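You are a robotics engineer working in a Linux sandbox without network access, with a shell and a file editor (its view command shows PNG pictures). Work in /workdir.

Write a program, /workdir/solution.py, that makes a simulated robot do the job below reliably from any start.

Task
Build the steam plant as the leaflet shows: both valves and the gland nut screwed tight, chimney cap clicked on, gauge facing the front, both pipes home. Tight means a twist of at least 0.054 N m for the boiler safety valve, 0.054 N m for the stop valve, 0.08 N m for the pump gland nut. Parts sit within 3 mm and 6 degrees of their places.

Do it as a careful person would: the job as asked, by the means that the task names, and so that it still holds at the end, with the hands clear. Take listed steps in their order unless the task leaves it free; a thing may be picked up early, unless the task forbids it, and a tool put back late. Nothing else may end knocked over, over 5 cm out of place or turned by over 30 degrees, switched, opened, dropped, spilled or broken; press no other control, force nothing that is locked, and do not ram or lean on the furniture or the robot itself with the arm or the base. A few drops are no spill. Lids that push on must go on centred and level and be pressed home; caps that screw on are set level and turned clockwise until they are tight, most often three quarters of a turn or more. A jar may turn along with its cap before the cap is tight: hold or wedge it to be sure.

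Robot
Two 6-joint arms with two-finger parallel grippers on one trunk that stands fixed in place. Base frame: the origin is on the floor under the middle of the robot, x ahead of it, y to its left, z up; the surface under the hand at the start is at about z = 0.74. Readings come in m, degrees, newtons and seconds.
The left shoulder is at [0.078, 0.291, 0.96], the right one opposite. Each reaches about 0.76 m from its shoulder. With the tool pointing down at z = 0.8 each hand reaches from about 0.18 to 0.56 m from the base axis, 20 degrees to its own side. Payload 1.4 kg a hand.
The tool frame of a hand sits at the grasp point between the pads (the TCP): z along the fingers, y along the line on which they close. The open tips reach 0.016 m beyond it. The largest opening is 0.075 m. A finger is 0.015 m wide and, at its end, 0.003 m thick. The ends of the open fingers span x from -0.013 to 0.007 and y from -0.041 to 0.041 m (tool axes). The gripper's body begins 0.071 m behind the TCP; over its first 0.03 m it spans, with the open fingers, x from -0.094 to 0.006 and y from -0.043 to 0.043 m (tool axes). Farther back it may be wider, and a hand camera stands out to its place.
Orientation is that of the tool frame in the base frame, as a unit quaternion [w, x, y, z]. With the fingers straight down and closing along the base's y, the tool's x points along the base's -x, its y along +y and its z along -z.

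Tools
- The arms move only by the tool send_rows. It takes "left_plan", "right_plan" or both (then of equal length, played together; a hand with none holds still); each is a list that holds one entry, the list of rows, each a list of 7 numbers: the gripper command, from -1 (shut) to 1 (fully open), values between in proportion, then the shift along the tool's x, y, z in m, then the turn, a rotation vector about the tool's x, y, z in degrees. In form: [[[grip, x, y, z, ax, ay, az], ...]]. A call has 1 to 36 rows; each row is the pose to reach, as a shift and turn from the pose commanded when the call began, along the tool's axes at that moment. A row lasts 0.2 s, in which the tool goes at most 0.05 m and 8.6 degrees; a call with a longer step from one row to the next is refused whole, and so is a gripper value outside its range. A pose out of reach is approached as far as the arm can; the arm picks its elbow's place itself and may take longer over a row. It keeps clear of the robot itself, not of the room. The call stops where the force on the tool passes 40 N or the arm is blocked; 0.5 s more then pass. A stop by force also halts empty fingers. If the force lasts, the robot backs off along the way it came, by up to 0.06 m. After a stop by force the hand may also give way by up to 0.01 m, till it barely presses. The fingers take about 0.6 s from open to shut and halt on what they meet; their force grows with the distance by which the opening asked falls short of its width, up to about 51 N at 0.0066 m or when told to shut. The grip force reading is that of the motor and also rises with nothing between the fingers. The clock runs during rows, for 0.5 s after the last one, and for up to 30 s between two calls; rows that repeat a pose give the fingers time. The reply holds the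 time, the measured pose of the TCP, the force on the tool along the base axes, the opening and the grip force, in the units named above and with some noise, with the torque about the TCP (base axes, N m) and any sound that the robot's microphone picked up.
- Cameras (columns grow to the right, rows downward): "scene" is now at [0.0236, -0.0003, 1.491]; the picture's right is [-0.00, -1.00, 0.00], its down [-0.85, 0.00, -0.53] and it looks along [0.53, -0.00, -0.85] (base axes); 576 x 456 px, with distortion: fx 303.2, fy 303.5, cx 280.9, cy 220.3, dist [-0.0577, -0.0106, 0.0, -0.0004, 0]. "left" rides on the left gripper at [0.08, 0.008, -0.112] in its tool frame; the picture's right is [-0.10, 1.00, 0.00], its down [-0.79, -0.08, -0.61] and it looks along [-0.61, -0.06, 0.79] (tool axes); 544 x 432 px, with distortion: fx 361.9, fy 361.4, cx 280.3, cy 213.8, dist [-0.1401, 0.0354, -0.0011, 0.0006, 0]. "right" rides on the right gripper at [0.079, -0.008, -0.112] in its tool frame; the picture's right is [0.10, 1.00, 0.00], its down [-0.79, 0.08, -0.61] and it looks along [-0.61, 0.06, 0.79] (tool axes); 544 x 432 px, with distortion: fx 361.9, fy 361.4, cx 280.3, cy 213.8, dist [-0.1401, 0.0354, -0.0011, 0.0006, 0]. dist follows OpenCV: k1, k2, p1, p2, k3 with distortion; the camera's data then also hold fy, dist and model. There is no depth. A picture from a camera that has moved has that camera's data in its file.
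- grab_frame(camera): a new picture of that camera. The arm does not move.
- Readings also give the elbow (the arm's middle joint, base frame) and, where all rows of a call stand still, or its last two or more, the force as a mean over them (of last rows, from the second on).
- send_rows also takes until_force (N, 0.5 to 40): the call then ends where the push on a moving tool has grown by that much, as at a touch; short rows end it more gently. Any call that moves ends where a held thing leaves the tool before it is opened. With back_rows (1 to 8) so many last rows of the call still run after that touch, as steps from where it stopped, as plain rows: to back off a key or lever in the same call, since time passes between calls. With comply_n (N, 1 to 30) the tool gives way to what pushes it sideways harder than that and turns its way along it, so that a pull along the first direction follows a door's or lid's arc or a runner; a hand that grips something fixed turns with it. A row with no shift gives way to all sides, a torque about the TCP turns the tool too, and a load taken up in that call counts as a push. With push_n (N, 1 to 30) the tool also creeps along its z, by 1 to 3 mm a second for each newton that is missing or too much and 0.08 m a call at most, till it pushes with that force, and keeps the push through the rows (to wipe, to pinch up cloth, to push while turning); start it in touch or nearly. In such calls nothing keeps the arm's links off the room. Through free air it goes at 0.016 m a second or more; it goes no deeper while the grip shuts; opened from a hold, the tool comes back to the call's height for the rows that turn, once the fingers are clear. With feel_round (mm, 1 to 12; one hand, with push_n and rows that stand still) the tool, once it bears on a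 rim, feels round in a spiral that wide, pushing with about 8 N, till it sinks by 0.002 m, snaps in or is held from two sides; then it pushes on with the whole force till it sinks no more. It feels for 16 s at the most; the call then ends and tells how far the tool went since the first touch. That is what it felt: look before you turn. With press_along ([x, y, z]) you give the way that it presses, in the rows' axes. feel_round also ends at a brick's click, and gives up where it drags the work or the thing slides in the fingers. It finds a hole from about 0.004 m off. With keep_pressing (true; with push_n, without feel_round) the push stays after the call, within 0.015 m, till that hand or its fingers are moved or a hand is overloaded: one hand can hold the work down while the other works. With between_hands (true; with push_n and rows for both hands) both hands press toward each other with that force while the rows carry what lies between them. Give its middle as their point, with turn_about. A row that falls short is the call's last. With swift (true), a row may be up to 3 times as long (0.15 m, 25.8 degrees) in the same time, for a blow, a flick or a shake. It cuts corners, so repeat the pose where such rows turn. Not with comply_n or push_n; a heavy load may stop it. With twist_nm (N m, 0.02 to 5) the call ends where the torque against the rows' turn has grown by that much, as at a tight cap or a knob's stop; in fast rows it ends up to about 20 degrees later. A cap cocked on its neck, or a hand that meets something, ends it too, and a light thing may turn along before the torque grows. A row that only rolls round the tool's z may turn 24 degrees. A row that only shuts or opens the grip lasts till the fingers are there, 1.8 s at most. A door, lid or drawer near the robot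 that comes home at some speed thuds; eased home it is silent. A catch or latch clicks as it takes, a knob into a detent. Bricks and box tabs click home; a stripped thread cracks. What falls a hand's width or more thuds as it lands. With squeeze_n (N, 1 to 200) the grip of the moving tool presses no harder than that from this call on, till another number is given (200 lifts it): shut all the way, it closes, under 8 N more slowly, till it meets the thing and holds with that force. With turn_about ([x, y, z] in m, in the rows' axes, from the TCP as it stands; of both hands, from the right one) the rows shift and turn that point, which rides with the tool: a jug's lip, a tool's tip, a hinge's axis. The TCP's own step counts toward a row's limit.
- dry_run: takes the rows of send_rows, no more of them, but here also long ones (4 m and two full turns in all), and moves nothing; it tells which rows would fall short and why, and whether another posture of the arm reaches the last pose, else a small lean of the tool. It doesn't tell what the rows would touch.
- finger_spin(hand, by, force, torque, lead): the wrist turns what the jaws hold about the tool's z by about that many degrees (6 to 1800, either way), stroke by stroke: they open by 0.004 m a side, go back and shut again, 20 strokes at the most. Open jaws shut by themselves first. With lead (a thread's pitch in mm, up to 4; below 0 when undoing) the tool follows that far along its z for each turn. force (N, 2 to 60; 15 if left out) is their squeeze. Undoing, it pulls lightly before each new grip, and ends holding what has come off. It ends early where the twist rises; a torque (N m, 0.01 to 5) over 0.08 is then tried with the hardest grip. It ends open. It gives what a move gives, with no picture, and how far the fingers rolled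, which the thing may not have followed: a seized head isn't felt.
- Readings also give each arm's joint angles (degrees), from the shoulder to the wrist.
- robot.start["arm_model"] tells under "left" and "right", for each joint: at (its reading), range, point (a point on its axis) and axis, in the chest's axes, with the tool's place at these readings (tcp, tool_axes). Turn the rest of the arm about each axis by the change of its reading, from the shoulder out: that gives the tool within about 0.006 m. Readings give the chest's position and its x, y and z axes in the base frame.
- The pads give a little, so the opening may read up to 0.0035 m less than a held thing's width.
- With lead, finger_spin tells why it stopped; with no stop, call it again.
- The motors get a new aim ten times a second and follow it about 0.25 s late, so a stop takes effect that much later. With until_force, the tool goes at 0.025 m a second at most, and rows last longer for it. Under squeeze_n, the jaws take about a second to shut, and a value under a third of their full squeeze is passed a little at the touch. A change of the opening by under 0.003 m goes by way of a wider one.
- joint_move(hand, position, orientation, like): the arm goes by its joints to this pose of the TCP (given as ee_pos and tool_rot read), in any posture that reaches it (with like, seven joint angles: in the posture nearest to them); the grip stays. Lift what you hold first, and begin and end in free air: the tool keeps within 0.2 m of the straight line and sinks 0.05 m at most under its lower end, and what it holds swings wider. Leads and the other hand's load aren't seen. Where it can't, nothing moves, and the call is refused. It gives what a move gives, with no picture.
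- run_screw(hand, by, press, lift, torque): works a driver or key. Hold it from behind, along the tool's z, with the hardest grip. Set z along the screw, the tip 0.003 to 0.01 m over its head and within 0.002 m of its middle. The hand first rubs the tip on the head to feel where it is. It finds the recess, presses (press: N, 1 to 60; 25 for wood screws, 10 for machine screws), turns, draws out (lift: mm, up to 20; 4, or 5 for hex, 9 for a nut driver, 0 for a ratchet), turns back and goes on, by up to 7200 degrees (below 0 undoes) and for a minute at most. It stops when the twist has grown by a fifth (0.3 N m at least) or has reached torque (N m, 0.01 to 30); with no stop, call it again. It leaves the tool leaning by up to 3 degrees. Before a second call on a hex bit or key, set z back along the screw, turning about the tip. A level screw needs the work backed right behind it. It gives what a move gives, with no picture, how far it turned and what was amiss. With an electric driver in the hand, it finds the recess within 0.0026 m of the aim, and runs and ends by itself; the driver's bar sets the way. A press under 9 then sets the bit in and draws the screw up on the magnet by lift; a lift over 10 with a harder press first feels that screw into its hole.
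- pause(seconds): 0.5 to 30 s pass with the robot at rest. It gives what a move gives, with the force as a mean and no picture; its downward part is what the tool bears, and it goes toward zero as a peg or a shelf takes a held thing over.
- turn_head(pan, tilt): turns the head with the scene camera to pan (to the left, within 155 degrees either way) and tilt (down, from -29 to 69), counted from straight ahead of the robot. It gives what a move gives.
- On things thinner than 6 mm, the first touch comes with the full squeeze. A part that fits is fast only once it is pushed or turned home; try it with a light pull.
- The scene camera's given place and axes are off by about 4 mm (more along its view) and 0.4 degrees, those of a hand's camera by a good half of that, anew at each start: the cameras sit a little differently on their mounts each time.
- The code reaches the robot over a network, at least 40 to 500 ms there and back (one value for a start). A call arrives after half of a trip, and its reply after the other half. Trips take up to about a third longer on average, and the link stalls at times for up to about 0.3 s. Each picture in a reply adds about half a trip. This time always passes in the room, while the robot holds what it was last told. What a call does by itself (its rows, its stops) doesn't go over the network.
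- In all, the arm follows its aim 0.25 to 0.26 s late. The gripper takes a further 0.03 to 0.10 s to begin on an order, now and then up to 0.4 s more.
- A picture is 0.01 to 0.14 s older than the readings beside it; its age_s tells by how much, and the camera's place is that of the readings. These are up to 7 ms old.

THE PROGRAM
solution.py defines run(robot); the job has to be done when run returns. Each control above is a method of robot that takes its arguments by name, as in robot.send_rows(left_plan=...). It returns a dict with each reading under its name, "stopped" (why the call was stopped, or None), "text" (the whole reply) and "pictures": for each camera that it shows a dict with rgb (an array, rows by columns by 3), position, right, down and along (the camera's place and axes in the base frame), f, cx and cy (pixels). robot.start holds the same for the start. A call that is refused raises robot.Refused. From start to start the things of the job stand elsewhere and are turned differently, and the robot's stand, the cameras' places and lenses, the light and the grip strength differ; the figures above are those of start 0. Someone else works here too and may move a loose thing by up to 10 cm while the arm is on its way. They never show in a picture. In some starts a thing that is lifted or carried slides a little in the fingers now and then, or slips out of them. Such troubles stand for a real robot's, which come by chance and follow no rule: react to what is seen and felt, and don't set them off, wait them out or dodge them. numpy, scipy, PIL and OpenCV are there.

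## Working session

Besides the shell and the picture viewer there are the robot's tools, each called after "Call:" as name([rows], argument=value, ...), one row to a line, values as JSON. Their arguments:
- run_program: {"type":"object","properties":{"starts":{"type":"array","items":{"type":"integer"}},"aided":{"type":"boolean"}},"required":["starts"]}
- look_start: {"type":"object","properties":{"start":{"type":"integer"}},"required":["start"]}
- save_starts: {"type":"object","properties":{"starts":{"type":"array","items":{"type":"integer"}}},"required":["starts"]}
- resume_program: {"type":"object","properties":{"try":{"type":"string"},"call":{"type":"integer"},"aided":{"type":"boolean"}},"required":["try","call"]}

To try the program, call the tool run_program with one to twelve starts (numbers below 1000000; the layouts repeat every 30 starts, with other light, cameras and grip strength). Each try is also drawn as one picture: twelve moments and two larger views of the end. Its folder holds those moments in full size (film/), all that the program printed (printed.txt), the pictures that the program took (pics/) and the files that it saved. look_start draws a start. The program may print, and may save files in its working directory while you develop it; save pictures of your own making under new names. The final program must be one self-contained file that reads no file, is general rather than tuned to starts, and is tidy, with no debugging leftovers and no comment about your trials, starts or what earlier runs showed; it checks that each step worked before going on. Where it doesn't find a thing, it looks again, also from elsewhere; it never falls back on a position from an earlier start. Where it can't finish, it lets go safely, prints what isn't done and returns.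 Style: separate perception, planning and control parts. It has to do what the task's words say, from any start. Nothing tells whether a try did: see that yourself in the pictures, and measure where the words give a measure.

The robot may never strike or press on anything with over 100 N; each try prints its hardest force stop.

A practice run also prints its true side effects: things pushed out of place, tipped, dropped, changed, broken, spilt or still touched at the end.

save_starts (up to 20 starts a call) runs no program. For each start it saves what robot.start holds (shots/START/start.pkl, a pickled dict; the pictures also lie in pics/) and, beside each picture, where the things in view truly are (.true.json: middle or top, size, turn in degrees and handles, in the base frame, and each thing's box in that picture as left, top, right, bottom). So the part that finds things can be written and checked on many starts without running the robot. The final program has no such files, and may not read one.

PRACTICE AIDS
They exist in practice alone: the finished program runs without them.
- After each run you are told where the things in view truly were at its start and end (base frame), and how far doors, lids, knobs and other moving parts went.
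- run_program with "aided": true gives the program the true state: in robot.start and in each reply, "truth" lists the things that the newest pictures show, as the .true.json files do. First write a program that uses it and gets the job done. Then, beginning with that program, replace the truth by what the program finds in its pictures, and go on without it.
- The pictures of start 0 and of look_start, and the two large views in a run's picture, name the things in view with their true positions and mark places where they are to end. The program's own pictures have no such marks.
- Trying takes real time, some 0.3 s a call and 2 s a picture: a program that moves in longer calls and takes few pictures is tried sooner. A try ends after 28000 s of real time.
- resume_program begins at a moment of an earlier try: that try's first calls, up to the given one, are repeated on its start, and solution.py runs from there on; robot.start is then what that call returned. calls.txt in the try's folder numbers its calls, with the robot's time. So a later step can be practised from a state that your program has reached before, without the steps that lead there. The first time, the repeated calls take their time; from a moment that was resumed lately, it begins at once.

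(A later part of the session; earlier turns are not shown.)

```bash
cd /workdir; cat src/20_fit.py src/24_colour.py
```

```text
# =============================================================================
# Perception: fitting poses to picture edges
# =============================================================================

def information(position, angle):
    """Inverse covariance of a pose from standard deviations, single or by axis."""
    spread = np.r_[np.broadcast_to(position, 3), np.broadcast_to(angle, 3)]
    return np.diag(spread ** -2.0)


class Frame:
    """A pose relative to a parent frame. With a prior it is free to move in a fit."""

    def __init__(self, local, parent=None):
        self.local, self.parent = np.array(local), parent
        self.prior = self.info = None

    @property
    def world(self):
        return self.local if self.parent is None else self.parent.world @ self.local

    def chain(self):
        return [self] + (self.parent.chain() if self.parent else [])

    def loosen(self, info, prior=None):
        self.prior, self.info = (self.local.copy() if prior is None else prior), info
        return self

    def loosen_about(self, point, info):
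        """Frees the frame with a prior on its motion at a point, all in the parent's axes."""
        rot = self.local[:3, :3]
        motion = np.kron(np.eye(2), rot)
        motion[:3, 3:] = cross(np.eye(3), point - self.local[:3, 3]).T @ rot
        return self.loosen(motion.T @ info @ motion)


class Body(Frame):
    def __init__(self, name, shape, local, parent=None):
        super().__init__(local, parent)
        self.name, self.shape = name, shape

    @property
    def middle(self):
        return carry(self.world, self.shape.middle)


class Camera(Frame):
    """A lens with its pose (x right, y down, z along the view) and the robot's parts before it."""

    def __init__(self, picture, local, parent=None):
        super().__init__(local, parent)
        self.size = np.array(picture["rgb"].shape[1::-1])
        self.focal = np.array([picture["f"], picture.get("fy", picture["f"])])
        self.centre = np.array([picture["cx"], picture["cy"]])
        self.lens = np.array(picture.get("dist", np.zeros(5)), float)
        self.screens = []

    def pixels(self, points):
        """Picture positions of points given in the camera's frame."""
        flat = points[..., :2] / np.maximum(points[..., 2:], 1e-3)
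        x, y = flat[..., 0], flat[..., 1]
        k1, k2, p1, p2, _ = self.lens
        r2 = np.minimum(x * x + y * y, 2.0)
        gain = 1 + r2 * (k1 + k2 * r2)
        bent = np.stack([x * gain + 2 * p1 * x * y + p2 * (r2 + 2 * x * x),
                         y * gain + 2 * p2 * x * y + p1 * (r2 + 2 * y * y)], -1)
        return bent * self.focal + self.centre

    def project(self, points):
        return self.pixels(carry(inverse(self.world), points))

    def rays(self, pixels):
        matrix = np.array([[self.focal[0], 0, self.centre[0]], [0, self.focal[1], self.centre[1]],
                           [0, 0, 1]])
        flat = cv2.undistortPoints(np.float64(pixels).reshape(-1, 1, 2), matrix, self.lens)[:, 0]
        return unit(np.c_[flat, np.ones(len(flat))]) @ self.world[:3, :3].T

    def on_level(self, pixels, height):
        eye, rays = self.world[:3, 3], self.rays(pixels)
        return eye + rays * ((height - eye[2]) / np.minimum(rays[:, 2], -1e-3))[:, None]

    def contains(self, pixels, margin=3):
        return ((pixels > margin) & (pixels < self.size - 1 - margin)).all(-1)

    def may_show(self, body):
        middle = carry(inverse(self.world), body.middle)
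        near = body.shape.radius / np.linalg.norm(middle)
        return near > 0.5 or middle[2] > 0 and self.contains(self.pixels(middle), -near * self.focal[0])

    def sees(self, points, bodies):
        """Which world points are in the picture and hidden by none of the bodies."""
        local = carry(inverse(self.world), points)
        seen = (local[:, 2] > 0.03) & self.contains(self.pixels(local))
        for body in list(bodies) + self.screens:
            if not seen.any():
                break
            to_body = inverse(body.world)
            index = np.flatnonzero(seen)
            seen[index] = ~body.shape.hides(carry(to_body, points[index]),
                                            carry(to_body, self.world[:3, 3]))
        return seen


class View(Camera):
    """A camera with the picture that it took."""

    def __init__(self, picture, local, parent=None):
        super().__init__(picture, local, parent)
        self.image = cv2.GaussianBlur(np.uint8(picture["rgb"]), (0, 0), 0.6)
        self.grain = abs(np.diff(np.float32(self.image[::3]), axis=1)).clip(max=4).mean() + 0.3
        self.learn = lambda before, correction, after: None
        self.forget()

    def forget(self):
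        """Drops the maps derived from the picture, which take much memory."""
        self._edge_maps = {}

    def sample(self, pixels):
        grid = np.float32(pixels).reshape(-1, pixels.shape[-2], 2)
        values = cv2.remap(self.image, grid, None, cv2.INTER_LINEAR, borderMode=cv2.BORDER_REPLICATE)
        return np.float32(values).reshape(pixels.shape[:-1] + (3,))

    def edge_maps(self, blur):
        """For each of a few directions, how near a picture edge across that direction lies."""
        if blur not in self._edge_maps:
            colour = self.image @ COLOUR_AXES
            dx, dy = (cv2.Sobel(colour, cv2.CV_32F, *d) / 8 for d in ((1, 0), (0, 1)))
            xx, yy, xy = dot(dx, dx), dot(dy, dy), dot(dx, dy)
            angle, size = 0.5 * np.arctan2(2 * xy, xx - yy), np.sqrt(xx + yy)
            ratio = size / (2.0 * self.grain + 0.035 * colour[..., 0])
            crest = (size / (cv2.dilate(size, np.ones((3, 3))) + 1e-6)) ** 4
            strength = crest * ratio ** 3 / (1 + ratio ** 3)
            maps = []
            for direction in np.arange(DIRECTIONS) * np.pi / DIRECTIONS:
                layer = np.float32(strength * np.cos(angle - direction) ** 10)
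                near = np.minimum(cv2.GaussianBlur(layer, (0, 0), blur) * 1.6 * blur, 1)
                maps.append(near - 0.6 * cv2.blur(near, (int(8 * blur) + 1,) * 2))
            self._edge_maps[blur] = np.pad(np.float32(maps), [(0, 0)] + [(MAP_MARGIN,) * 2] * 2)
        return self._edge_maps[blur]


COLOUR_AXES = np.float32([[0.33, 0.34, 0.33], [0.9, -0.9, 0], [0.4, 0.4, -0.8]]).T
PROFILE_STEP = 0.5
DIRECTIONS = 8
MAP_MARGIN = 80


class Outline:
    """The visible edges of one body in one view, and their matches in the picture."""

    def __init__(self, view, body, others=(), spacing=2.0):
        self.view, self.body = view, body
        world = body.world
        eye = carry(inverse(world), view.world[:3, 3])
        points, tangent, normal, weight, rim = body.shape.outline(eye)
        index = np.flatnonzero(weight > 0)
        cell = np.c_[view.project(carry(world, points[index])) // spacing,
                     np.linalg.norm(points[index] - eye, axis=1) // (4 * MM)].astype(np.int64)
        order = np.argsort(-weight[index], kind="stable")
        keys = (cell @ [1 << 40, 1 << 20, 1])[order]
        index = index[order[np.unique(keys, return_index=True)[1]]]
        probes = points[index] + 0.25 * MM * normal[index] + MM * unit(eye - points[index])
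        self.index = index[view.sees(carry(world, probes), {body, *others})]
        self.points, self.tangent = points[self.index], tangent[self.index]
        self.normal, self.weight, self.rim = normal[self.index], weight[self.index], rim[self.index]

    def __len__(self):
        return len(self.points)

    def place(self):
        """Projects the edges: their pixels and the directions across them, outward."""
        to_camera = inverse(self.view.world) @ self.body.world
        self.camera_points = carry(to_camera, self.points)
        self.pixels = self.view.pixels(self.camera_points)
        along, out = (self.view.pixels(self.camera_points + 1e-4 * v @ to_camera[:3, :3].T)
                      - self.pixels for v in (self.tangent, self.normal))
        self.along = unit(along)
        self.across = self.along[:, ::-1] * [1, -1]
        self.across *= np.where(dot(self.across, out) < 0, -1, 1)[:, None]

    def search(self, reach):
        """Finds the edges in the picture within reach of each model edge, with their strength."""
        self.place()
        steps = np.arange(-reach - 2, reach + 2.01, PROFILE_STEP)
        line = self.pixels[:, None] + self.across[:, None] * steps[:, None]
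        colour = sum(self.view.sample(line + side * self.along[:, None]) for side in (-1, 0, 1)) / 3
        colour = colour @ COLOUR_AXES
        change = np.linalg.norm(colour[:, 3:] - colour[:, :-3], axis=2) / 1.5
        light = (colour[:, 3:, 0] + colour[:, :-3, 0]) / 2
        left, mid, right = change[:, :-2], change[:, 1:-1], change[:, 2:]
        peak = (mid > left) & (mid >= right)
        centre = (steps[3:] + steps[:-3])[1:-1] / 2
        self.offsets = centre + PROFILE_STEP * 0.5 * (left - right) / np.minimum(
            left - 2 * mid + right, -1e-6) * peak
        ratio = mid / (2.0 * self.view.grain + 0.035 * light[:, 1:-1])
        self.strength = peak * ratio ** 3 / (1 + ratio ** 3) * (1 + 0.25 * np.log1p(ratio))
        self.anchor, self.direction = self.pixels, self.across

    def match(self, spread):
        """Soft assignment: the miss of each edge in pixels, and how much it counts."""
        self.place()
        miss = self.offsets - dot(self.pixels - self.anchor, self.direction)[:, None]
        chance = self.strength * np.exp(-0.5 * (miss / spread) ** 2)
        total = chance.sum(1) + 1e-9
        mean = (chance * miss).sum(1) / total
        scatter = np.maximum((chance * miss ** 2).sum(1) / total - mean ** 2, 0)
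        return mean, self.weight * total / (total + 0.2) / (1 + 2 * scatter / spread ** 2)

    def gradient(self):
        """How each edge's pixel offset changes as its point moves in the world."""
        point = self.camera_points
        flat = point[:, :2] / point[:, 2:]
        r2 = dot(flat, flat)[:, None]
        k1, k2 = self.view.lens[:2]
        across = self.direction * self.view.focal
        across = (across * (1 + r2 * (k1 + k2 * r2))
                  + 2 * (k1 + 2 * k2 * r2) * flat * dot(flat, across)[:, None])
        return (np.c_[across, -dot(across, flat)] / point[:, 2:]) @ self.view.world[:3, :3].T

    def slide(self, reach, blur):
        """Summed edge evidence for every shift of the whole outline by up to reach pixels."""
        self.place()
        maps, side = self.view.edge_maps(blur), 2 * reach + 1
        bins = np.round(np.arctan2(self.across[:, 1], self.across[:, 0]) / np.pi * DIRECTIONS)
        corners = np.round(self.pixels.clip(0, self.view.size - 1)).astype(int) + MAP_MARGIN - reach
        score = np.zeros((side, side), np.float32)
        for (u, v), layer, weight in zip(corners, bins.astype(int) % DIRECTIONS, self.weight):
            score += maps[layer, v:v + side, u:u + side] * np.float32(weight)
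        return score

    def support(self, spread=0.9):
        """The share of the edges that the picture bears out."""
        if len(self) < 5:
            return 0.0
        self.search(2)
        found = np.minimum(self.strength, 1) * np.exp(-0.5 * (self.offsets / spread) ** 2)
        return float(np.average(found.max(1), weights=self.weight ** 2))


EDGE_NOISE = 1.2


def normal_equations(outlines, free, spread):
    count = 6 * len(free)
    matrix, vector = np.zeros((count, count)), np.zeros(count)
    for outline in outlines:
        miss, weight = outline.match(spread)
        gradient, world = outline.gradient(), carry(outline.body.world, outline.points)
        jacobian = np.zeros((len(miss), count))
        moved, watching = outline.body.chain(), outline.view.chain()
        for i, frame in enumerate(free):
            sign = (frame in moved) - (frame in watching)
            if sign:
                place = frame.world
                local = gradient @ place[:3, :3]
                jacobian[:, 6 * i:6 * i + 6] = sign * np.c_[
                    local, cross(carry(inverse(place), world), local)]
        weighted = jacobian.T * (weight / (EDGE_NOISE ** 2 + spread ** 2))
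        matrix += weighted @ jacobian
        vector += weighted @ miss
    for i, frame in enumerate(free):
        block = slice(6 * i, 6 * i + 6)
        matrix[block, block] += frame.info
        vector[block] -= frame.info @ twist_between(frame.prior, frame.local)
    return matrix, vector


def fit(pairs, free, others=(), spreads=(4, 2, 1, 0.7), rounds=4):
    """Moves the free frames till the bodies' edges meet the pictures' edges.

    Returns the outlines by (view, body) and each free frame's covariance."""
    matrix, outlines = np.eye(6 * len(free)), {}
    for stage, spread in enumerate(spreads):
        if stage in (0, len(spreads) - 2):
            outlines = {pair: Outline(*pair, others) for pair in pairs}
        seen = [outline for outline in outlines.values() if len(outline) > 4]
        for outline in seen:
            outline.search(np.ceil(2.5 * spread + 1))
        for _ in range(rounds):
            matrix, vector = normal_equations(seen, free, spread)
            step = np.linalg.solve(matrix, vector).reshape(-1, 6)
            for frame, twist in zip(free, step):
                frame.local = frame.local @ twist_to_pose(1.3 * twist)
    covariance = np.linalg.inv(matrix)
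    return outlines, [covariance[6 * i:6 * i + 6, 6 * i:6 * i + 6] for i in range(len(free))]


def best_shift(score):
    row, column = np.unravel_index(score.argmax(), score.shape)
    return np.array([column, row]) - len(score) // 2

# =============================================================================
# Perception: what the colours of a picture speak for
# =============================================================================

# Brightness, redness and yellowness as logarithms, taken against the board's colour:
# for each material their means, spreads and correlations.
TONES = {
    BRASS: ((-0.26, 0.20, 0.47), (0.24, 0.06, 0.15), (-0.5, -0.5, 0.7)),
    COPPER: ((-0.37, 0.39, 0.26), (0.26, 0.14, 0.11), (-0.6, -0.6, 0.8)),
    BRONZE: ((-0.58, 0.36, 0.37), (0.19, 0.09, 0.10), (-0.6, -0.6, 0.85)),
    LAGGING: ((-0.96, 0.50, 0.34), (0.18, 0.08, 0.10), (-0.3, 0.2, 0.1)),
    BLACK: ((-1.20, 0.07, 0.00), (0.26, 0.06, 0.08), (0.0, 0.1, 0.7)),
    STEEL: ((0.04, 0.09, -0.02), (0.26, 0.07, 0.08), (-0.5, -0.5, 0.5)),
    MESH: ((-0.50, 0.08, 0.01), (0.15, 0.06, 0.06), (-0.2, -0.2, 0.8)),
    WHITE: ((0.22, 0.08, 0.01), (0.14, 0.03, 0.06), (0.0, 0.0, 0.7)),
    RED: ((-0.59, 0.88, 0.07), (0.17, 0.23, 0.06), (-0.6, -0.5, -0.1)),
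    ENAMEL: ((-0.67, 0.82, 0.00), (0.11, 0.15, 0.03), (-0.2, -0.3, 0.0)),
    MAT: ((-0.03, 0.00, 0.00), (0.12, 0.03, 0.03), (-0.6, -0.7, 0.8)),
    TABLE: ((0.08, 0.17, 0.18), (0.11, 0.03, 0.03), (-0.5, -0.4, 0.7)),
}
SURROUNDINGS = ((-0.02, 0, 0), (0.09, 0.02, 0.02), (-0.3, -0.3, 0.4))
TONE_AXES = np.float32([[1 / 3, 1 / 3, 1 / 3], [1, -1, 0], [0, 1, -1]]).T
PART_MATERIALS = range(RED + 1)
ODDS_SCALE = 50
USUAL_MAT = (145.0, 148.0, 128.0)


def tones(colours):
    return np.log(np.float32(colours) + 10) @ TONE_AXES


def likelihood(tone, mean, spread, links):
    """A heavy-tailed density of tones."""
    ab, ac, bc = links
    root = np.linalg.cholesky(np.array([[1, ab, ac], [ab, 1, bc], [ac, bc, 1]]) * np.outer(spread, spread))
    white = (tone - np.float32(mean)) @ np.float32(np.linalg.inv(root).T)
    return (1 + dot(white, white) / 5) ** -4 / np.float32(np.diag(root).prod())


def cover(mask, view, body):
    """Blanks a body's convex outline in a mask."""
    points = carry(inverse(view.world) @ body.world, body.shape.skin)
    points = points[points[:, 2] > 0.02]
    if len(points) > 2:
        outline = cv2.convexHull(np.int32(view.pixels(points).clip(-3000, 3000)))
        cv2.fillConvexPoly(mask, outline, 0)
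        cv2.polylines(mask, [outline], True, 0, 5)


def colour_evidence(view, scene):
    """For each pixel and material, the log odds that a part of that material shows there."""
    mat = scene.mat_tone(view)
    tone = tones(view.image) - mat
    window = 2 * int(0.07 * view.focal[0] / (view.world[2, 3] - TABLE_HEIGHT)) + 1
    around = tones(cv2.medianBlur(view.image, min(window, 151))) - mat
    ground = likelihood(tone - around, *SURROUNDINGS) + 0.3 * sum(
        likelihood(tone, *TONES[material]) for material in (MAT, TABLE))
    plate = np.ones(tone.shape[:2], np.uint8)
    cover(plate, view, scene.bedplate)
    ground += likelihood(tone, *TONES[ENAMEL]) * (1 - plate)
    odds = np.stack([likelihood(tone, *TONES[material]) for material in PART_MATERIALS], -1)
    any_part = odds.mean(-1, keepdims=True) + 0.05
    odds = (odds + 0.08 * any_part) / (0.25 * ground[..., None] + 0.4 * any_part)
    return np.int8(np.log(odds).clip(-2, 2) * ODDS_SCALE)


def open_pixels(view, bodies):
    """The mask of pixels that neither the robot nor one of the bodies takes up."""
    mask = np.ones(view.size[::-1], np.uint8)
    for body in view.screens + bodies:
        cover(mask, view, body)
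    return mask
```

```bash
cd /workdir; cat src/28_search.py src/30_arm.py src/32_space.py
```

```text
# =============================================================================
# Perception: finding the parts
# =============================================================================

VOXEL, LAYER, LAYERS = 4 * MM, 5 * MM, 18
LEAST_QUALITY = 0.55


def shown_share(view, body, others):
    points = carry(body.world, body.shape.skin[::len(body.shape.skin) // 16])
    return view.sees(points, others).mean() if view.may_show(body) else 0.0


def best_views(views, body, others, count):
    """Views that show the body large and from different sides."""
    sights = np.array([view.world[:3, 3] - body.middle for view in views])
    worth = np.array([shown_share(view, body, others) * view.focal[0] for view in views])
    worth, chosen = worth / np.linalg.norm(sights, axis=1), []
    while len(chosen) < count and worth.max() > 0:
        chosen.append(views[worth.argmax()])
        worth *= np.minimum(angle_between(sights, sights[worth.argmax()]) / (40 * DEG), 1) ** 0.5
        worth[views.index(chosen[-1])] = 0
    return chosen


def neighbours(body, bodies, reach=0.12):
    return [other for other in bodies if other.name != body.name
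            and np.linalg.norm(other.middle - body.middle) < reach + other.shape.radius < 0.3]


def edge_support(outlines):
    outlines = list(outlines)
    return sum(o.support() * len(o) for o in outlines) / (sum(map(len, outlines)) + 10)


def loosen_on_floor(scene, body, distance, angle):
    """Frees a resting body to slide, turn and roll; over a step it may also lean."""
    rot, level = body.world[:3, :3], np.ptp(scene.ground(carry(body.world, body.shape.hull))) < MM
    turning = (angle ** 2 * (np.outer(UP, UP) + np.outer(rot[:, 2], rot[:, 2]))
               + (2 * DEG if level else angle) ** 2 * np.eye(3))
    info = information([distance, distance, MM if level else 2 * MM], 1.0)
    info[3:, 3:] = np.linalg.inv(turning)
    body.loosen_about(body.middle, info)


class Judge:
    """Fits resting parts to registered views and rates the outcome by edges and colours."""

    def __init__(self, scene, views):
        self.scene, self.views = scene, views
        self.evidence = {view: colour_evidence(view, scene) for view in views}

    def colour_match(self, body, views, others):
        """The mean evidence over what the views show of a body."""
        shape, world = body.shape, body.world
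        sample = slice(None, None, len(shape.skin) // 200 + 1)
        normals = shape.skin_normal[sample] @ world[:3, :3].T
        points = carry(world, shape.skin[sample]) + 0.4 * MM * normals
        total, weights = 0.0, 1e-9
        for view in views:
            sight = view.world[:3, 3] - points
            weight = dot(normals, unit(sight)) / np.linalg.norm(sight, axis=1)
            index = np.flatnonzero(weight > 0)
            index = index[view.sees(points[index], others + [body])]
            u, v = np.int32(view.project(points[index]).T + 0.5)
            total += self.evidence[view][v, u, shape.material[sample][index]] @ weight[index]
            weights += weight[index].sum()
        return total / weights / ODDS_SCALE

    def try_pose(self, kind, place, views, others, stages):
        """Fits a part from a first pose; the body's quality tells how good it then looks."""
        body = Body(kind.name, kind.shape, place)
        for spreads in stages:
            body.local = self.scene.set_down(kind.shape, body.local)
            loosen_on_floor(self.scene, body, 6 * MM, 15 * DEG)
            outlines, _ = fit([(view, body) for view in views], [body], others, spreads, rounds=3)
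        gap = abs(self.scene.set_down(kind.shape, body.local) - body.local)[2, 3]
        body.quality = (edge_support(outlines.values()) + 0.15 * self.colour_match(body, views, others)
                        - 0.02 * max(gap / MM - 2, 0) + 0.04 * np.clip(body.local[2, 2] * 2, -1, 1))
        return body

    def variants(self, kind, place):
        """Poses that are easily mistaken for this one: spun, end for end, or leaning off the board."""
        middle = carry(place, kind.shape.middle)
        spins = np.arange(0, 360 / kind.symmetry, 30) * DEG if kind.symmetry else [0]
        ends = [place] if place[2, 2] > 0.8 else [
            place, turn(UP if place[2, 2] > -0.8 else X_AXIS, np.pi, middle) @ place]
        places = [end @ turn(UP, spin) for end in ends for spin in spins]
        inset = [self.scene.inset(middle + step * MM, self.scene.board) for step in np.eye(3)]
        if abs(inset[2]) < kind.shape.radius and place[2, 2] > 0.8:
            level = turn(unit(cross(place[:3, 2], UP)), angle_between(place[:3, 2], UP), middle) @ place
            steepest = np.arctan2(18 * MM, np.ptp(kind.shape.hull[:, 1]))
            hinge = cross(unit(np.subtract(inset, inset[2])), UP)
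            places += [turn(hinge, share * steepest, middle) @ level for share in (0, 0.5, 0.9)]
        return places

    def best_of(self, kind, places):
        """The best-looking body from first poses at one site, or None if the site is hidden."""
        probe = Body(kind.name, kind.shape, places[0])
        others = neighbours(probe, self.scene.bodies())
        views = best_views(self.views, probe, others, 4)
        if not views or max(shown_share(view, probe, others) for view in views) < 0.4:
            return None
        rough = lambda starts: by_quality(
            self.try_pose(kind, place, views[:2], others, [(5, 2.5)]) for place in starts)
        firsts = rough(places)
        seconds = by_quality(rough(self.variants(kind, firsts[0].local)) + firsts[1:])
        return by_quality(self.try_pose(kind, body.local, views, others, [(3, 1.5), (1, 0.7)])
                          for body in seconds[:3])[0]


def by_quality(bodies):
    return sorted((body for body in bodies if body), key=lambda body: -body.quality)


class Finder(Judge):
    """Searches a patch of the table for parts."""

    def __init__(self, scene, views, low, high):
        super().__init__(scene, views)
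        self.grid = np.stack(np.meshgrid(*map(np.arange, low, high, [VOXEL] * 2), indexing="ij"), -1)
        self.floor = scene.ground(self.grid, ramp=30 * MM)
        self.volume = self.gather_volume()
        behind = carry(inverse(scene.leaflet.world), np.dstack([self.grid, self.floor]))
        self.taken = (behind[..., 1] > -5 * MM) & (abs(behind[..., 0]) < LEAFLET.high[0])
        self.taken |= (self.grid @ scene.table[:, :2].T + scene.table[:, 2]).max(-1) > 10 * MM

    def gather_volume(self):
        """The views' mean evidence, by material, layer above the floor and place."""
        known = self.scene.holders + list(self.scene.parts.values())
        masks = {view: open_pixels(view, known) for view in self.views}
        volume = np.zeros((len(PART_MATERIALS), LAYERS) + self.floor.shape, np.float32)
        for layer in range(LAYERS):
            points = np.dstack([self.grid, self.floor + (layer + 0.5) * LAYER]).reshape(-1, 3)
            total, weights = np.zeros((len(points), len(volume)), np.float32), np.full(len(points), 0.5)
            for view in self.views:
                local = carry(inverse(view.world), points)
                index = np.flatnonzero(abs(local[:, :2]).max(1) < local[:, 2])
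                pixels = view.pixels(local[index])
                inside = view.contains(pixels)
                index, (u, v) = index[inside], np.int32(pixels[inside].T + 0.5)
                weight = masks[view][v, u] * np.minimum(0.3 / local[index, 2], 1)
                total[index] += self.evidence[view][v, u] * np.float32(weight[:, None] / ODDS_SCALE)
                weights[index] += weight
            volume[:, layer] = (total.T / weights).reshape((-1,) + self.floor.shape)
        return volume

    def exclude(self, body):
        """Keeps other parts out of the room that a body takes up."""
        points = carry(body.world, body.shape.skin)
        mask = np.zeros(self.floor.shape, np.uint8)
        cells = np.int32((points[:, :2] - self.grid[0, 0]) / VOXEL + 0.5)
        cv2.fillConvexPoly(mask, cv2.convexHull(cells[:, ::-1].copy()), 1)
        self.volume[:, :, mask > 0] = np.minimum(self.volume[:, :, mask > 0], -1)

    def colour_scores(self, shape, place):
        """The mean evidence for a part in this attitude, at every place of the grid."""
        shown = np.flatnonzero(shape.skin_normal @ place[2, :3] > -0.5)
        sample = np.random.default_rng(0).choice(shown, 90)
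        points = carry(place, shape.skin[sample])
        layers = np.int32(points[:, 2] / LAYER).clip(0, LAYERS - 1)
        cells, pad = np.int32(np.round(points[:, :2] / VOXEL)), 20
        rows, columns = self.floor.shape
        score = np.zeros((rows + 2 * pad, columns + 2 * pad), np.float32)
        for material, layer, (i, j) in zip(shape.material[sample], layers, pad - cells):
            score[i:i + rows, j:j + columns] += self.volume[material, layer] + 2
        return score[pad:-pad, pad:-pad] / len(sample) - 2

    def sites(self, kind):
        """Likely poses of a part, grouped by place, the best first."""
        attitudes = [place for rest in resting_poses(kind) for place in turned_poses(kind, rest, 20 * DEG)]
        found = []
        for place in attitudes:
            score = self.colour_scores(kind.shape, place) - 9 * self.taken + 0.15 * place[2, 2]
            for _ in range(5):
                i, j = np.unravel_index(score.argmax(), score.shape)
                found.append((score[i, j], shift(*self.grid[i, j], self.floor[i, j]) @ place))
                score[max(i - 6, 0):i + 7, max(j - 6, 0):j + 7] = -9
        sites = []
        for score, place in sorted(found, key=lambda entry: -entry[0]):
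            middle = carry(place, kind.shape.middle)
            site = next((site for site in sites if np.linalg.norm(site[0] - middle) < 25 * MM), None)
            if site is None and score > -1.2:
                sites.append((middle, [place]))
            elif site is not None and len(site[1]) < 8:
                site[1].append(place)
        return [places for _, places in sites[:8]]

    def find(self, kind):
        """The best-looking pose of a part, or None if nothing looks like it."""
        sites = self.sites(kind)
        if kind.name in HOLDERS_ON_BOARD:
            sites.insert(1, [self.scene.in_holder(kind.name)])
        found = []
        for count, places in enumerate(sites, 1):
            found = by_quality(found + [self.best_of(kind, places)])
            if found and found[0].quality > 1.05 - 0.07 * count:
                break
        return found[0] if found and found[0].quality > LEAST_QUALITY else None

# =============================================================================
# Planning: the model of an arm
# =============================================================================

JOINT_AXES = (2, 1, 1, 1, 0, 2)
LINKS = np.array([(20, 0, 0), (0, 0, 264), (245, 0, 60), (0, 0, -74), (0, 0, 0),
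                  (-44, 0, -166.3)]) * MM
FLIP = np.diag([-1.0, 1.0, -1.0])
UPPER_ARM, FOREARM = np.linalg.norm(LINKS[1]), np.linalg.norm(LINKS[2])
FOREARM_SLANT = np.arctan2(LINKS[2, 0], LINKS[2, 2])
MASSES = (0, 1.47, 1.0, 0, 0.85, 0.9)
MASS_SHARES = (0, 0.5, 0.5, 0, 0, 0.4)
COMPLIANCE = np.array([0, 0.04, 0.02, 0.34, 1.33, 0]) * DEG
LEAST_ELBOW_BEND = 16 * DEG

# The errors of an arm: its stand (6), its joints' zeros (6) and its camera's mount (6).
STAND, ZEROS, MOUNT = slice(0, 6), slice(6, 12), slice(12, 18)
ERROR_MEAN = np.r_[0, 0, 0, 0, -0.95 * DEG, 0, np.zeros(6), 0, 0, 0, -0.3 * DEG, 0, 0]
ERROR_SPREAD = np.r_[np.array([9, 6, 5]) * MM, np.array([0.3, 0.5, 0.4]) * DEG,
                     np.array([0.4, 0.4, 0.6, 2.3, 2.3, 2.6]) * DEG,
                     np.full(3, 2.5 * MM), np.full(3, 0.25 * DEG)]


def axis_rotations(axis, angles):
    out = np.zeros(np.shape(angles) + (3, 3))
    i, j = (axis + 1) % 3, (axis + 2) % 3
    out[..., axis, axis] = 1
    out[..., i, i] = out[..., j, j] = np.cos(angles)
    out[..., j, i] = np.sin(angles)
    out[..., i, j] = -out[..., j, i]
    return out


def forward(base, angles):
    """The tool's poses, the joints' places (the TCP last) and their axes, for joint angles."""
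    angles = np.asarray(angles)
    rot = np.broadcast_to(base[:3, :3], angles.shape[:-1] + (3, 3))
    places, axes = [np.broadcast_to(base[:3, 3], angles.shape[:-1] + (3,))], []
    for joint, (axis, link) in enumerate(zip(JOINT_AXES, LINKS)):
        axes.append(rot[..., axis])
        rot = rot @ axis_rotations(axis, angles[..., joint])
        places.append(places[-1] + rot @ link)
    tool = np.zeros(angles.shape[:-1] + (4, 4))
    tool[..., :3, :3], tool[..., :3, 3], tool[..., 3, 3] = rot @ FLIP, places[-1], 1
    return tool, np.stack(places, -2), np.stack(axes, -2)


def backward(base, tools):
    """The elbow-up joint angles for tool poses; beyond reach the elbow is straight."""
    local = inverse(base) @ tools
    rot = local[..., :3, :3] @ FLIP
    wrist = local[..., :3, 3] - rot @ LINKS[5]
    yaw = np.arctan2(wrist[..., 1], wrist[..., 0])
    rot = axis_rotations(2, -yaw) @ rot
    lean = np.arctan2(rot[..., 0, 2], rot[..., 2, 2])
    out = np.hypot(wrist[..., 0], wrist[..., 1]) - LINKS[3, 2] * np.sin(lean) - LINKS[0, 0]
    up = wrist[..., 2] - LINKS[3, 2] * np.cos(lean)
    bend = np.arccos(np.clip((out ** 2 + up ** 2 - UPPER_ARM ** 2 - FOREARM ** 2)
                             / (2 * UPPER_ARM * FOREARM), -1, 1))
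    shoulder = np.arctan2(out, up) - np.arctan2(FOREARM * np.sin(bend),
                                                UPPER_ARM + FOREARM * np.cos(bend))
    elbow = bend - FOREARM_SLANT
    return np.stack([yaw, shoulder, elbow, lean - shoulder - elbow,
                     -np.arcsin(np.clip(rot[..., 1, 2], -1, 1)),
                     np.arctan2(rot[..., 1, 0], rot[..., 1, 1])], -1)


def sag(angles):
    """How far the weight of the arm bends each joint past its motor."""
    _, places, axes = forward(np.eye(4), angles)
    centres = places[..., :-1, :] + np.diff(places, axis=-2) * np.array(MASS_SHARES)[:, None]
    weights = 9.81 * np.array(MASSES)[:, None]
    moment = np.cumsum((centres * weights)[..., ::-1, :], -2)[..., ::-1, :]
    lever = moment - places[..., :-1, :] * np.cumsum(weights[::-1], 0)[::-1]
    return COMPLIANCE * dot(cross(lever, -UP), axes)


def quaternion_pose(position, quaternion):
    return pose(Rotation.from_quat(np.roll(quaternion, -1)).as_matrix(), position)


def camera_pose(picture):
    axes = np.array([picture["right"], picture["down"], picture["along"]]).T
    return pose(Rotation.from_matrix(axes).as_matrix(), picture["position"])


class ArmModel:
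    """An arm as its motors read it, and the estimate of how the true arm differs from that."""

    def __init__(self, side, start):
        self.side = side
        model = start["arm_model"][side]
        chest = camera_pose(dict(zip(("right", "down", "along"), start["chest axes"]),
                                 position=start["chest position"]))
        self.base = chest @ shift(*model["point"][0][:2], model["point"][1][2])
        ends = [self.angles(readings) for readings in np.transpose(model["range"])]
        self.low, self.high = np.minimum(*ends), np.maximum(*ends)
        self.low[2] = LEAST_ELBOW_BEND - FOREARM_SLANT
        self.mount = inverse(self.read_pose(start)) @ camera_pose(start["pictures"][side])
        self.error, self.covariance = ERROR_MEAN.copy(), np.diag(ERROR_SPREAD ** 2)

    def angles(self, readings):
        sign = 1 if self.side == "left" else -1
        return ((np.delete(readings, 2) - [0, 0, 90, 90, 90, 0]) * [-sign, 1, 1, 1, sign, sign]) * DEG

    def read_pose(self, reply):
        return quaternion_pose(reply[self.side + "_ee_pos"], reply[self.side + "_tool_rot"])

    def read_angles(self, reply):
        """The joint angles, refined by the more finely rounded tool position."""
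        angles = self.angles(reply[self.side + "_joint angles"])
        tool, places, axes = forward(self.base, angles)
        lever = cross(axes, places[-1] - places[:-1]).T
        miss = reply[self.side + "_ee_pos"] - tool[:3, 3]
        return angles + lever.T @ np.linalg.solve(lever @ lever.T + 0.005 * np.eye(3), miss)

    def chain(self, angles, error=None):
        error = self.error if error is None else error
        return forward(self.base @ twist_to_pose(error[STAND]), angles + error[ZEROS] + sag(angles))

    def tool(self, angles):
        """The true pose of the tool at these motor angles."""
        return self.chain(angles)[0]

    def solve(self, tools, exact=True):
        """The motor angles that truly bring the tool to these poses."""
        angles = backward(self.base @ twist_to_pose(self.error[STAND]), tools)
        return angles - self.error[ZEROS] - (sag(angles) if exact else 0)

    def leeway(self, angles):
        """The distance to the nearest joint limit; below zero a pose is out of reach."""
        low = self.low - self.error[ZEROS] * [0, 0, 1, 0, 0, 0]
        return np.minimum(angles - low, self.high - angles).min(-1)

    def camera_mount(self, error=None):
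        return self.mount @ twist_to_pose((self.error if error is None else error)[MOUNT])

    def camera(self, angles, error=None):
        return self.chain(angles, error)[0] @ self.camera_mount(error)

    def expect(self, predict):
        """A pose that depends on the errors, its derivative by them and its covariance."""
        centre, step = predict(self.error), 1e-5
        jacobian = np.transpose([twist_between(centre, predict(self.error + step * one)) / step
                                 for one in np.eye(len(self.error))])
        return centre, jacobian, jacobian @ self.covariance @ jacobian.T

    def learn(self, jacobian, spread, correction, remaining):
        """Takes in a pose that a fit moved by correction, from covariance spread to remaining."""
        gain = self.covariance @ jacobian.T @ np.linalg.inv(spread)
        self.error = self.error + gain @ correction
        self.covariance = self.covariance - gain @ (spread - remaining) @ gain.T

# =============================================================================
# Planning: free space and paths
# =============================================================================

CELL = 1.5 * MM
MAP_LOW, MAP_SIZE = np.array([0.15, -0.75]), np.array([620, 1040])
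MARGINS = np.array([0, 1, 2, 4, 8, 14]) * CELL
TRANSIT_MARGIN, CRUISE = MARGINS[-1], 0.1
FINGERS = {side: finger_shape(side) for side in (1, -1)}
SLIDERS = {side: slider_shape(side) for side in (1, -1)}
PALM, CAMERA = palm_shape(), camera_shape()


def thinned(points, step):
    return points[np.unique(np.floor(points / step), axis=0, return_index=True)[1]]


def padded(shape):
    return thinned(shape.skin + 4 * MM * shape.skin_normal, 14 * MM)


FINGER_CLOUD = np.vstack([FINGERS[1].hull, thinned(FINGERS[1].skin[FINGERS[1].skin[:, 2] > -0.02], 5 * MM),
                          thinned(FINGERS[1].skin[FINGERS[1].skin[:, 2] <= -0.02], 10 * MM)])
PALM_CLOUD, CAMERA_CLOUD, SLIDER_CLOUD = padded(PALM), padded(CAMERA), padded(SLIDERS[1])


def gripper_cloud(model, opening):
    """Points on the gripper and its camera, in the tool frame."""
    half = np.vstack([FINGER_CLOUD, SLIDER_CLOUD[SLIDER_CLOUD[:, 1] > 0]]) + Y_AXIS * opening / 2
    return np.vstack([half, half * [1, -1, 1], PALM_CLOUD, carry(model.mount, CAMERA_CLOUD)])


def arm_balls(model, angles):
    """Centres and radii of balls that enclose an arm."""
    tool, places, _ = model.chain(angles)
    links = [places[..., i, :] * (1 - share) + places[..., i + 1, :] * share
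             for i in (1, 2) for share in (0.25, 0.5, 0.75, 1)] + [places[..., 4, :]]
    local = np.array([(-44, 0, -125), (-70, 30, -78), (-70, -30, -78), (-15, 30, -78), (-15, -30, -78),
                      (-25, 0, -35), (0, 0, -5), (40, 0, -118), (87, 0, -121)]) * MM
    gripper = local @ np.swapaxes(tool[..., :3, :3], -1, -2) + tool[..., None, :3, 3]
    radii = np.array([55] * 9 + [45, 38, 38, 38, 38, 55, 42, 15, 26]) * MM
    return np.concatenate([np.stack(links, -2), gripper], -2), radii


def arm_gap(model, angles, other_model, other_angles):
    """The least distance between two arms."""
    (ours, our_radii), (theirs, their_radii) = arm_balls(model, angles), arm_balls(other_model, other_angles)
    apart = np.linalg.norm(ours[..., None, :] - theirs, axis=-1)
    return (apart - our_radii[:, None] - their_radii).min((-1, -2))


class Space:
    """Height maps of the things on the table, grown by each of the margins."""

    def __init__(self, scene, without=()):
        self.things = scene.holders + [scene.leaflet] + [b for b in scene.parts.values() if b not in without]
        pins = BEDPLATE.skin[BEDPLATE.skin[:, 2] > 8 * MM]
        points = np.vstack([carry(body.world, body.shape.skin) for body in self.things]
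                           + [carry(scene.bedplate.world, pins)])
        heights = np.zeros(MAP_SIZE, np.float32)
        np.maximum.at(heights.reshape(-1), self.cells(points), points[:, 2])
        self.maps = []
        for step in np.round(np.diff(MARGINS) / CELL).astype(int):
            disc = cv2.getStructuringElement(cv2.MORPH_ELLIPSE, (2 * step + 1,) * 2)
            heights = cv2.dilate(heights, disc) + np.float32(step * CELL)
            self.maps.append(heights.reshape(-1))
        grid = np.stack(np.meshgrid(*map(np.arange, MAP_SIZE // 2), indexing="ij"), -1) * 2 * CELL
        floor = cv2.dilate(np.float32(scene.ground(grid + MAP_LOW + CELL)), np.ones((3, 3)))
        self.floor = np.kron(floor, np.ones((2, 2), np.float32)).reshape(-1)

    @staticmethod
    def cells(points):
        row, column = (np.int32((points[..., i] - MAP_LOW[i]) / CELL).clip(0, MAP_SIZE[i] - 1) for i in (0, 1))
        return row * MAP_SIZE[1] + column

    def measure(self, poses, cloud):
        """For each pose of a point cloud, the margin it keeps from things and its height over the floor."""
        margins, heights = [np.zeros(0)], [np.zeros(0)]
        for first in range(0, len(poses), 300):
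            batch = np.float32(poses[first:first + 300])
            points = np.float32(cloud) @ np.swapaxes(batch[:, :3, :3], 1, 2) + batch[:, None, :3, 3]
            cells, z = self.cells(points).reshape(-1), points[..., 2].reshape(-1)
            level, near = np.full(len(batch), len(self.maps)), np.arange(len(z))
            for i in reversed(range(len(self.maps))):
                near = near[z[near] < self.maps[i][cells[near]]]
                level[near // len(cloud)] = i
            margins.append(MARGINS[level])
            heights.append((z - self.floor[cells]).reshape(len(batch), -1).min(1))
        return np.concatenate(margins), np.concatenate(heights)

    def room(self, poses, cloud):
        return np.minimum(*self.measure(poses, cloud))


def fine_path(corners, step=1.5 * DEG):
    return np.vstack([corners[0]] + [np.linspace(a, b, int(abs(b - a).max() / step) + 2)[1:]
                                     for a, b in zip(corners, corners[1:])])


def plan_path(space, model, start, goal, cloud, other_model, other_angles):
    """Joint angles that lead from start to goal clear of things and of the other arm, or None."""
    ends = np.array([start, goal])
    end_tools = model.tool(ends)
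    end_room, end_height = (np.maximum(value, 0) - MM for value in space.measure(end_tools, cloud))
    least_gap = min(0.03, arm_gap(model, ends, other_model, other_angles).min() - 5 * MM)

    def clear(corners):
        path = fine_path(corners)
        tools = model.tool(path)
        apart = tools[:, None, :3, 3] - end_tools[:, :3, 3]
        away = np.linalg.norm(apart, axis=2) + 0.1 * abs(path[:, None] - ends).max(2) - 0.02
        aside = np.linalg.norm(apart[..., :2], axis=2) - 0.04
        room, height = space.measure(tools, cloud)
        return ((room >= (end_room + 0.2 * away.clip(0)).min(1).clip(max=TRANSIT_MARGIN - MM)).all()
                and (height > (end_height * 0.7 + 0.6 * aside.clip(0)).min(1).clip(max=CRUISE)).all()
                and arm_gap(model, path, other_model, other_angles).min() > least_gap)

    def raised(angles):
        """The arm lifted by its shoulder, and drawn in by its elbow."""
        options = [angles + np.array([0, -up - pull, pull, -0.3 * pull, 0, 0]) * DEG
                   for up, pull in ((0, 0), (5, 0), (10, 0), (18, 0), (28, 0), (8, 15), (15, 25), (25, 30))]
        return [via for via in options[1:] if model.leeway(via) > DEG and clear([angles, via])] + [angles]

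    routes = [[start, a, b, goal] for a, b in itertools.product(raised(start), raised(goal))]
    routes.sort(key=lambda route: abs(np.diff(route, axis=0)[:, :4]).max(1).sum())
    for route in routes:
        if clear(route[1:3]):
            return fine_path(route)
    rng = np.random.default_rng(0)
    for _ in range(150):
        route = list(routes[rng.integers(len(routes))])
        route.insert(2, ends.mean(0) + rng.normal([0, -25, 10, 0, 0, 0], 20) * DEG)
        if model.leeway(route[2]) > DEG and clear(route[1:4]):
            return fine_path(route)
    return None
```

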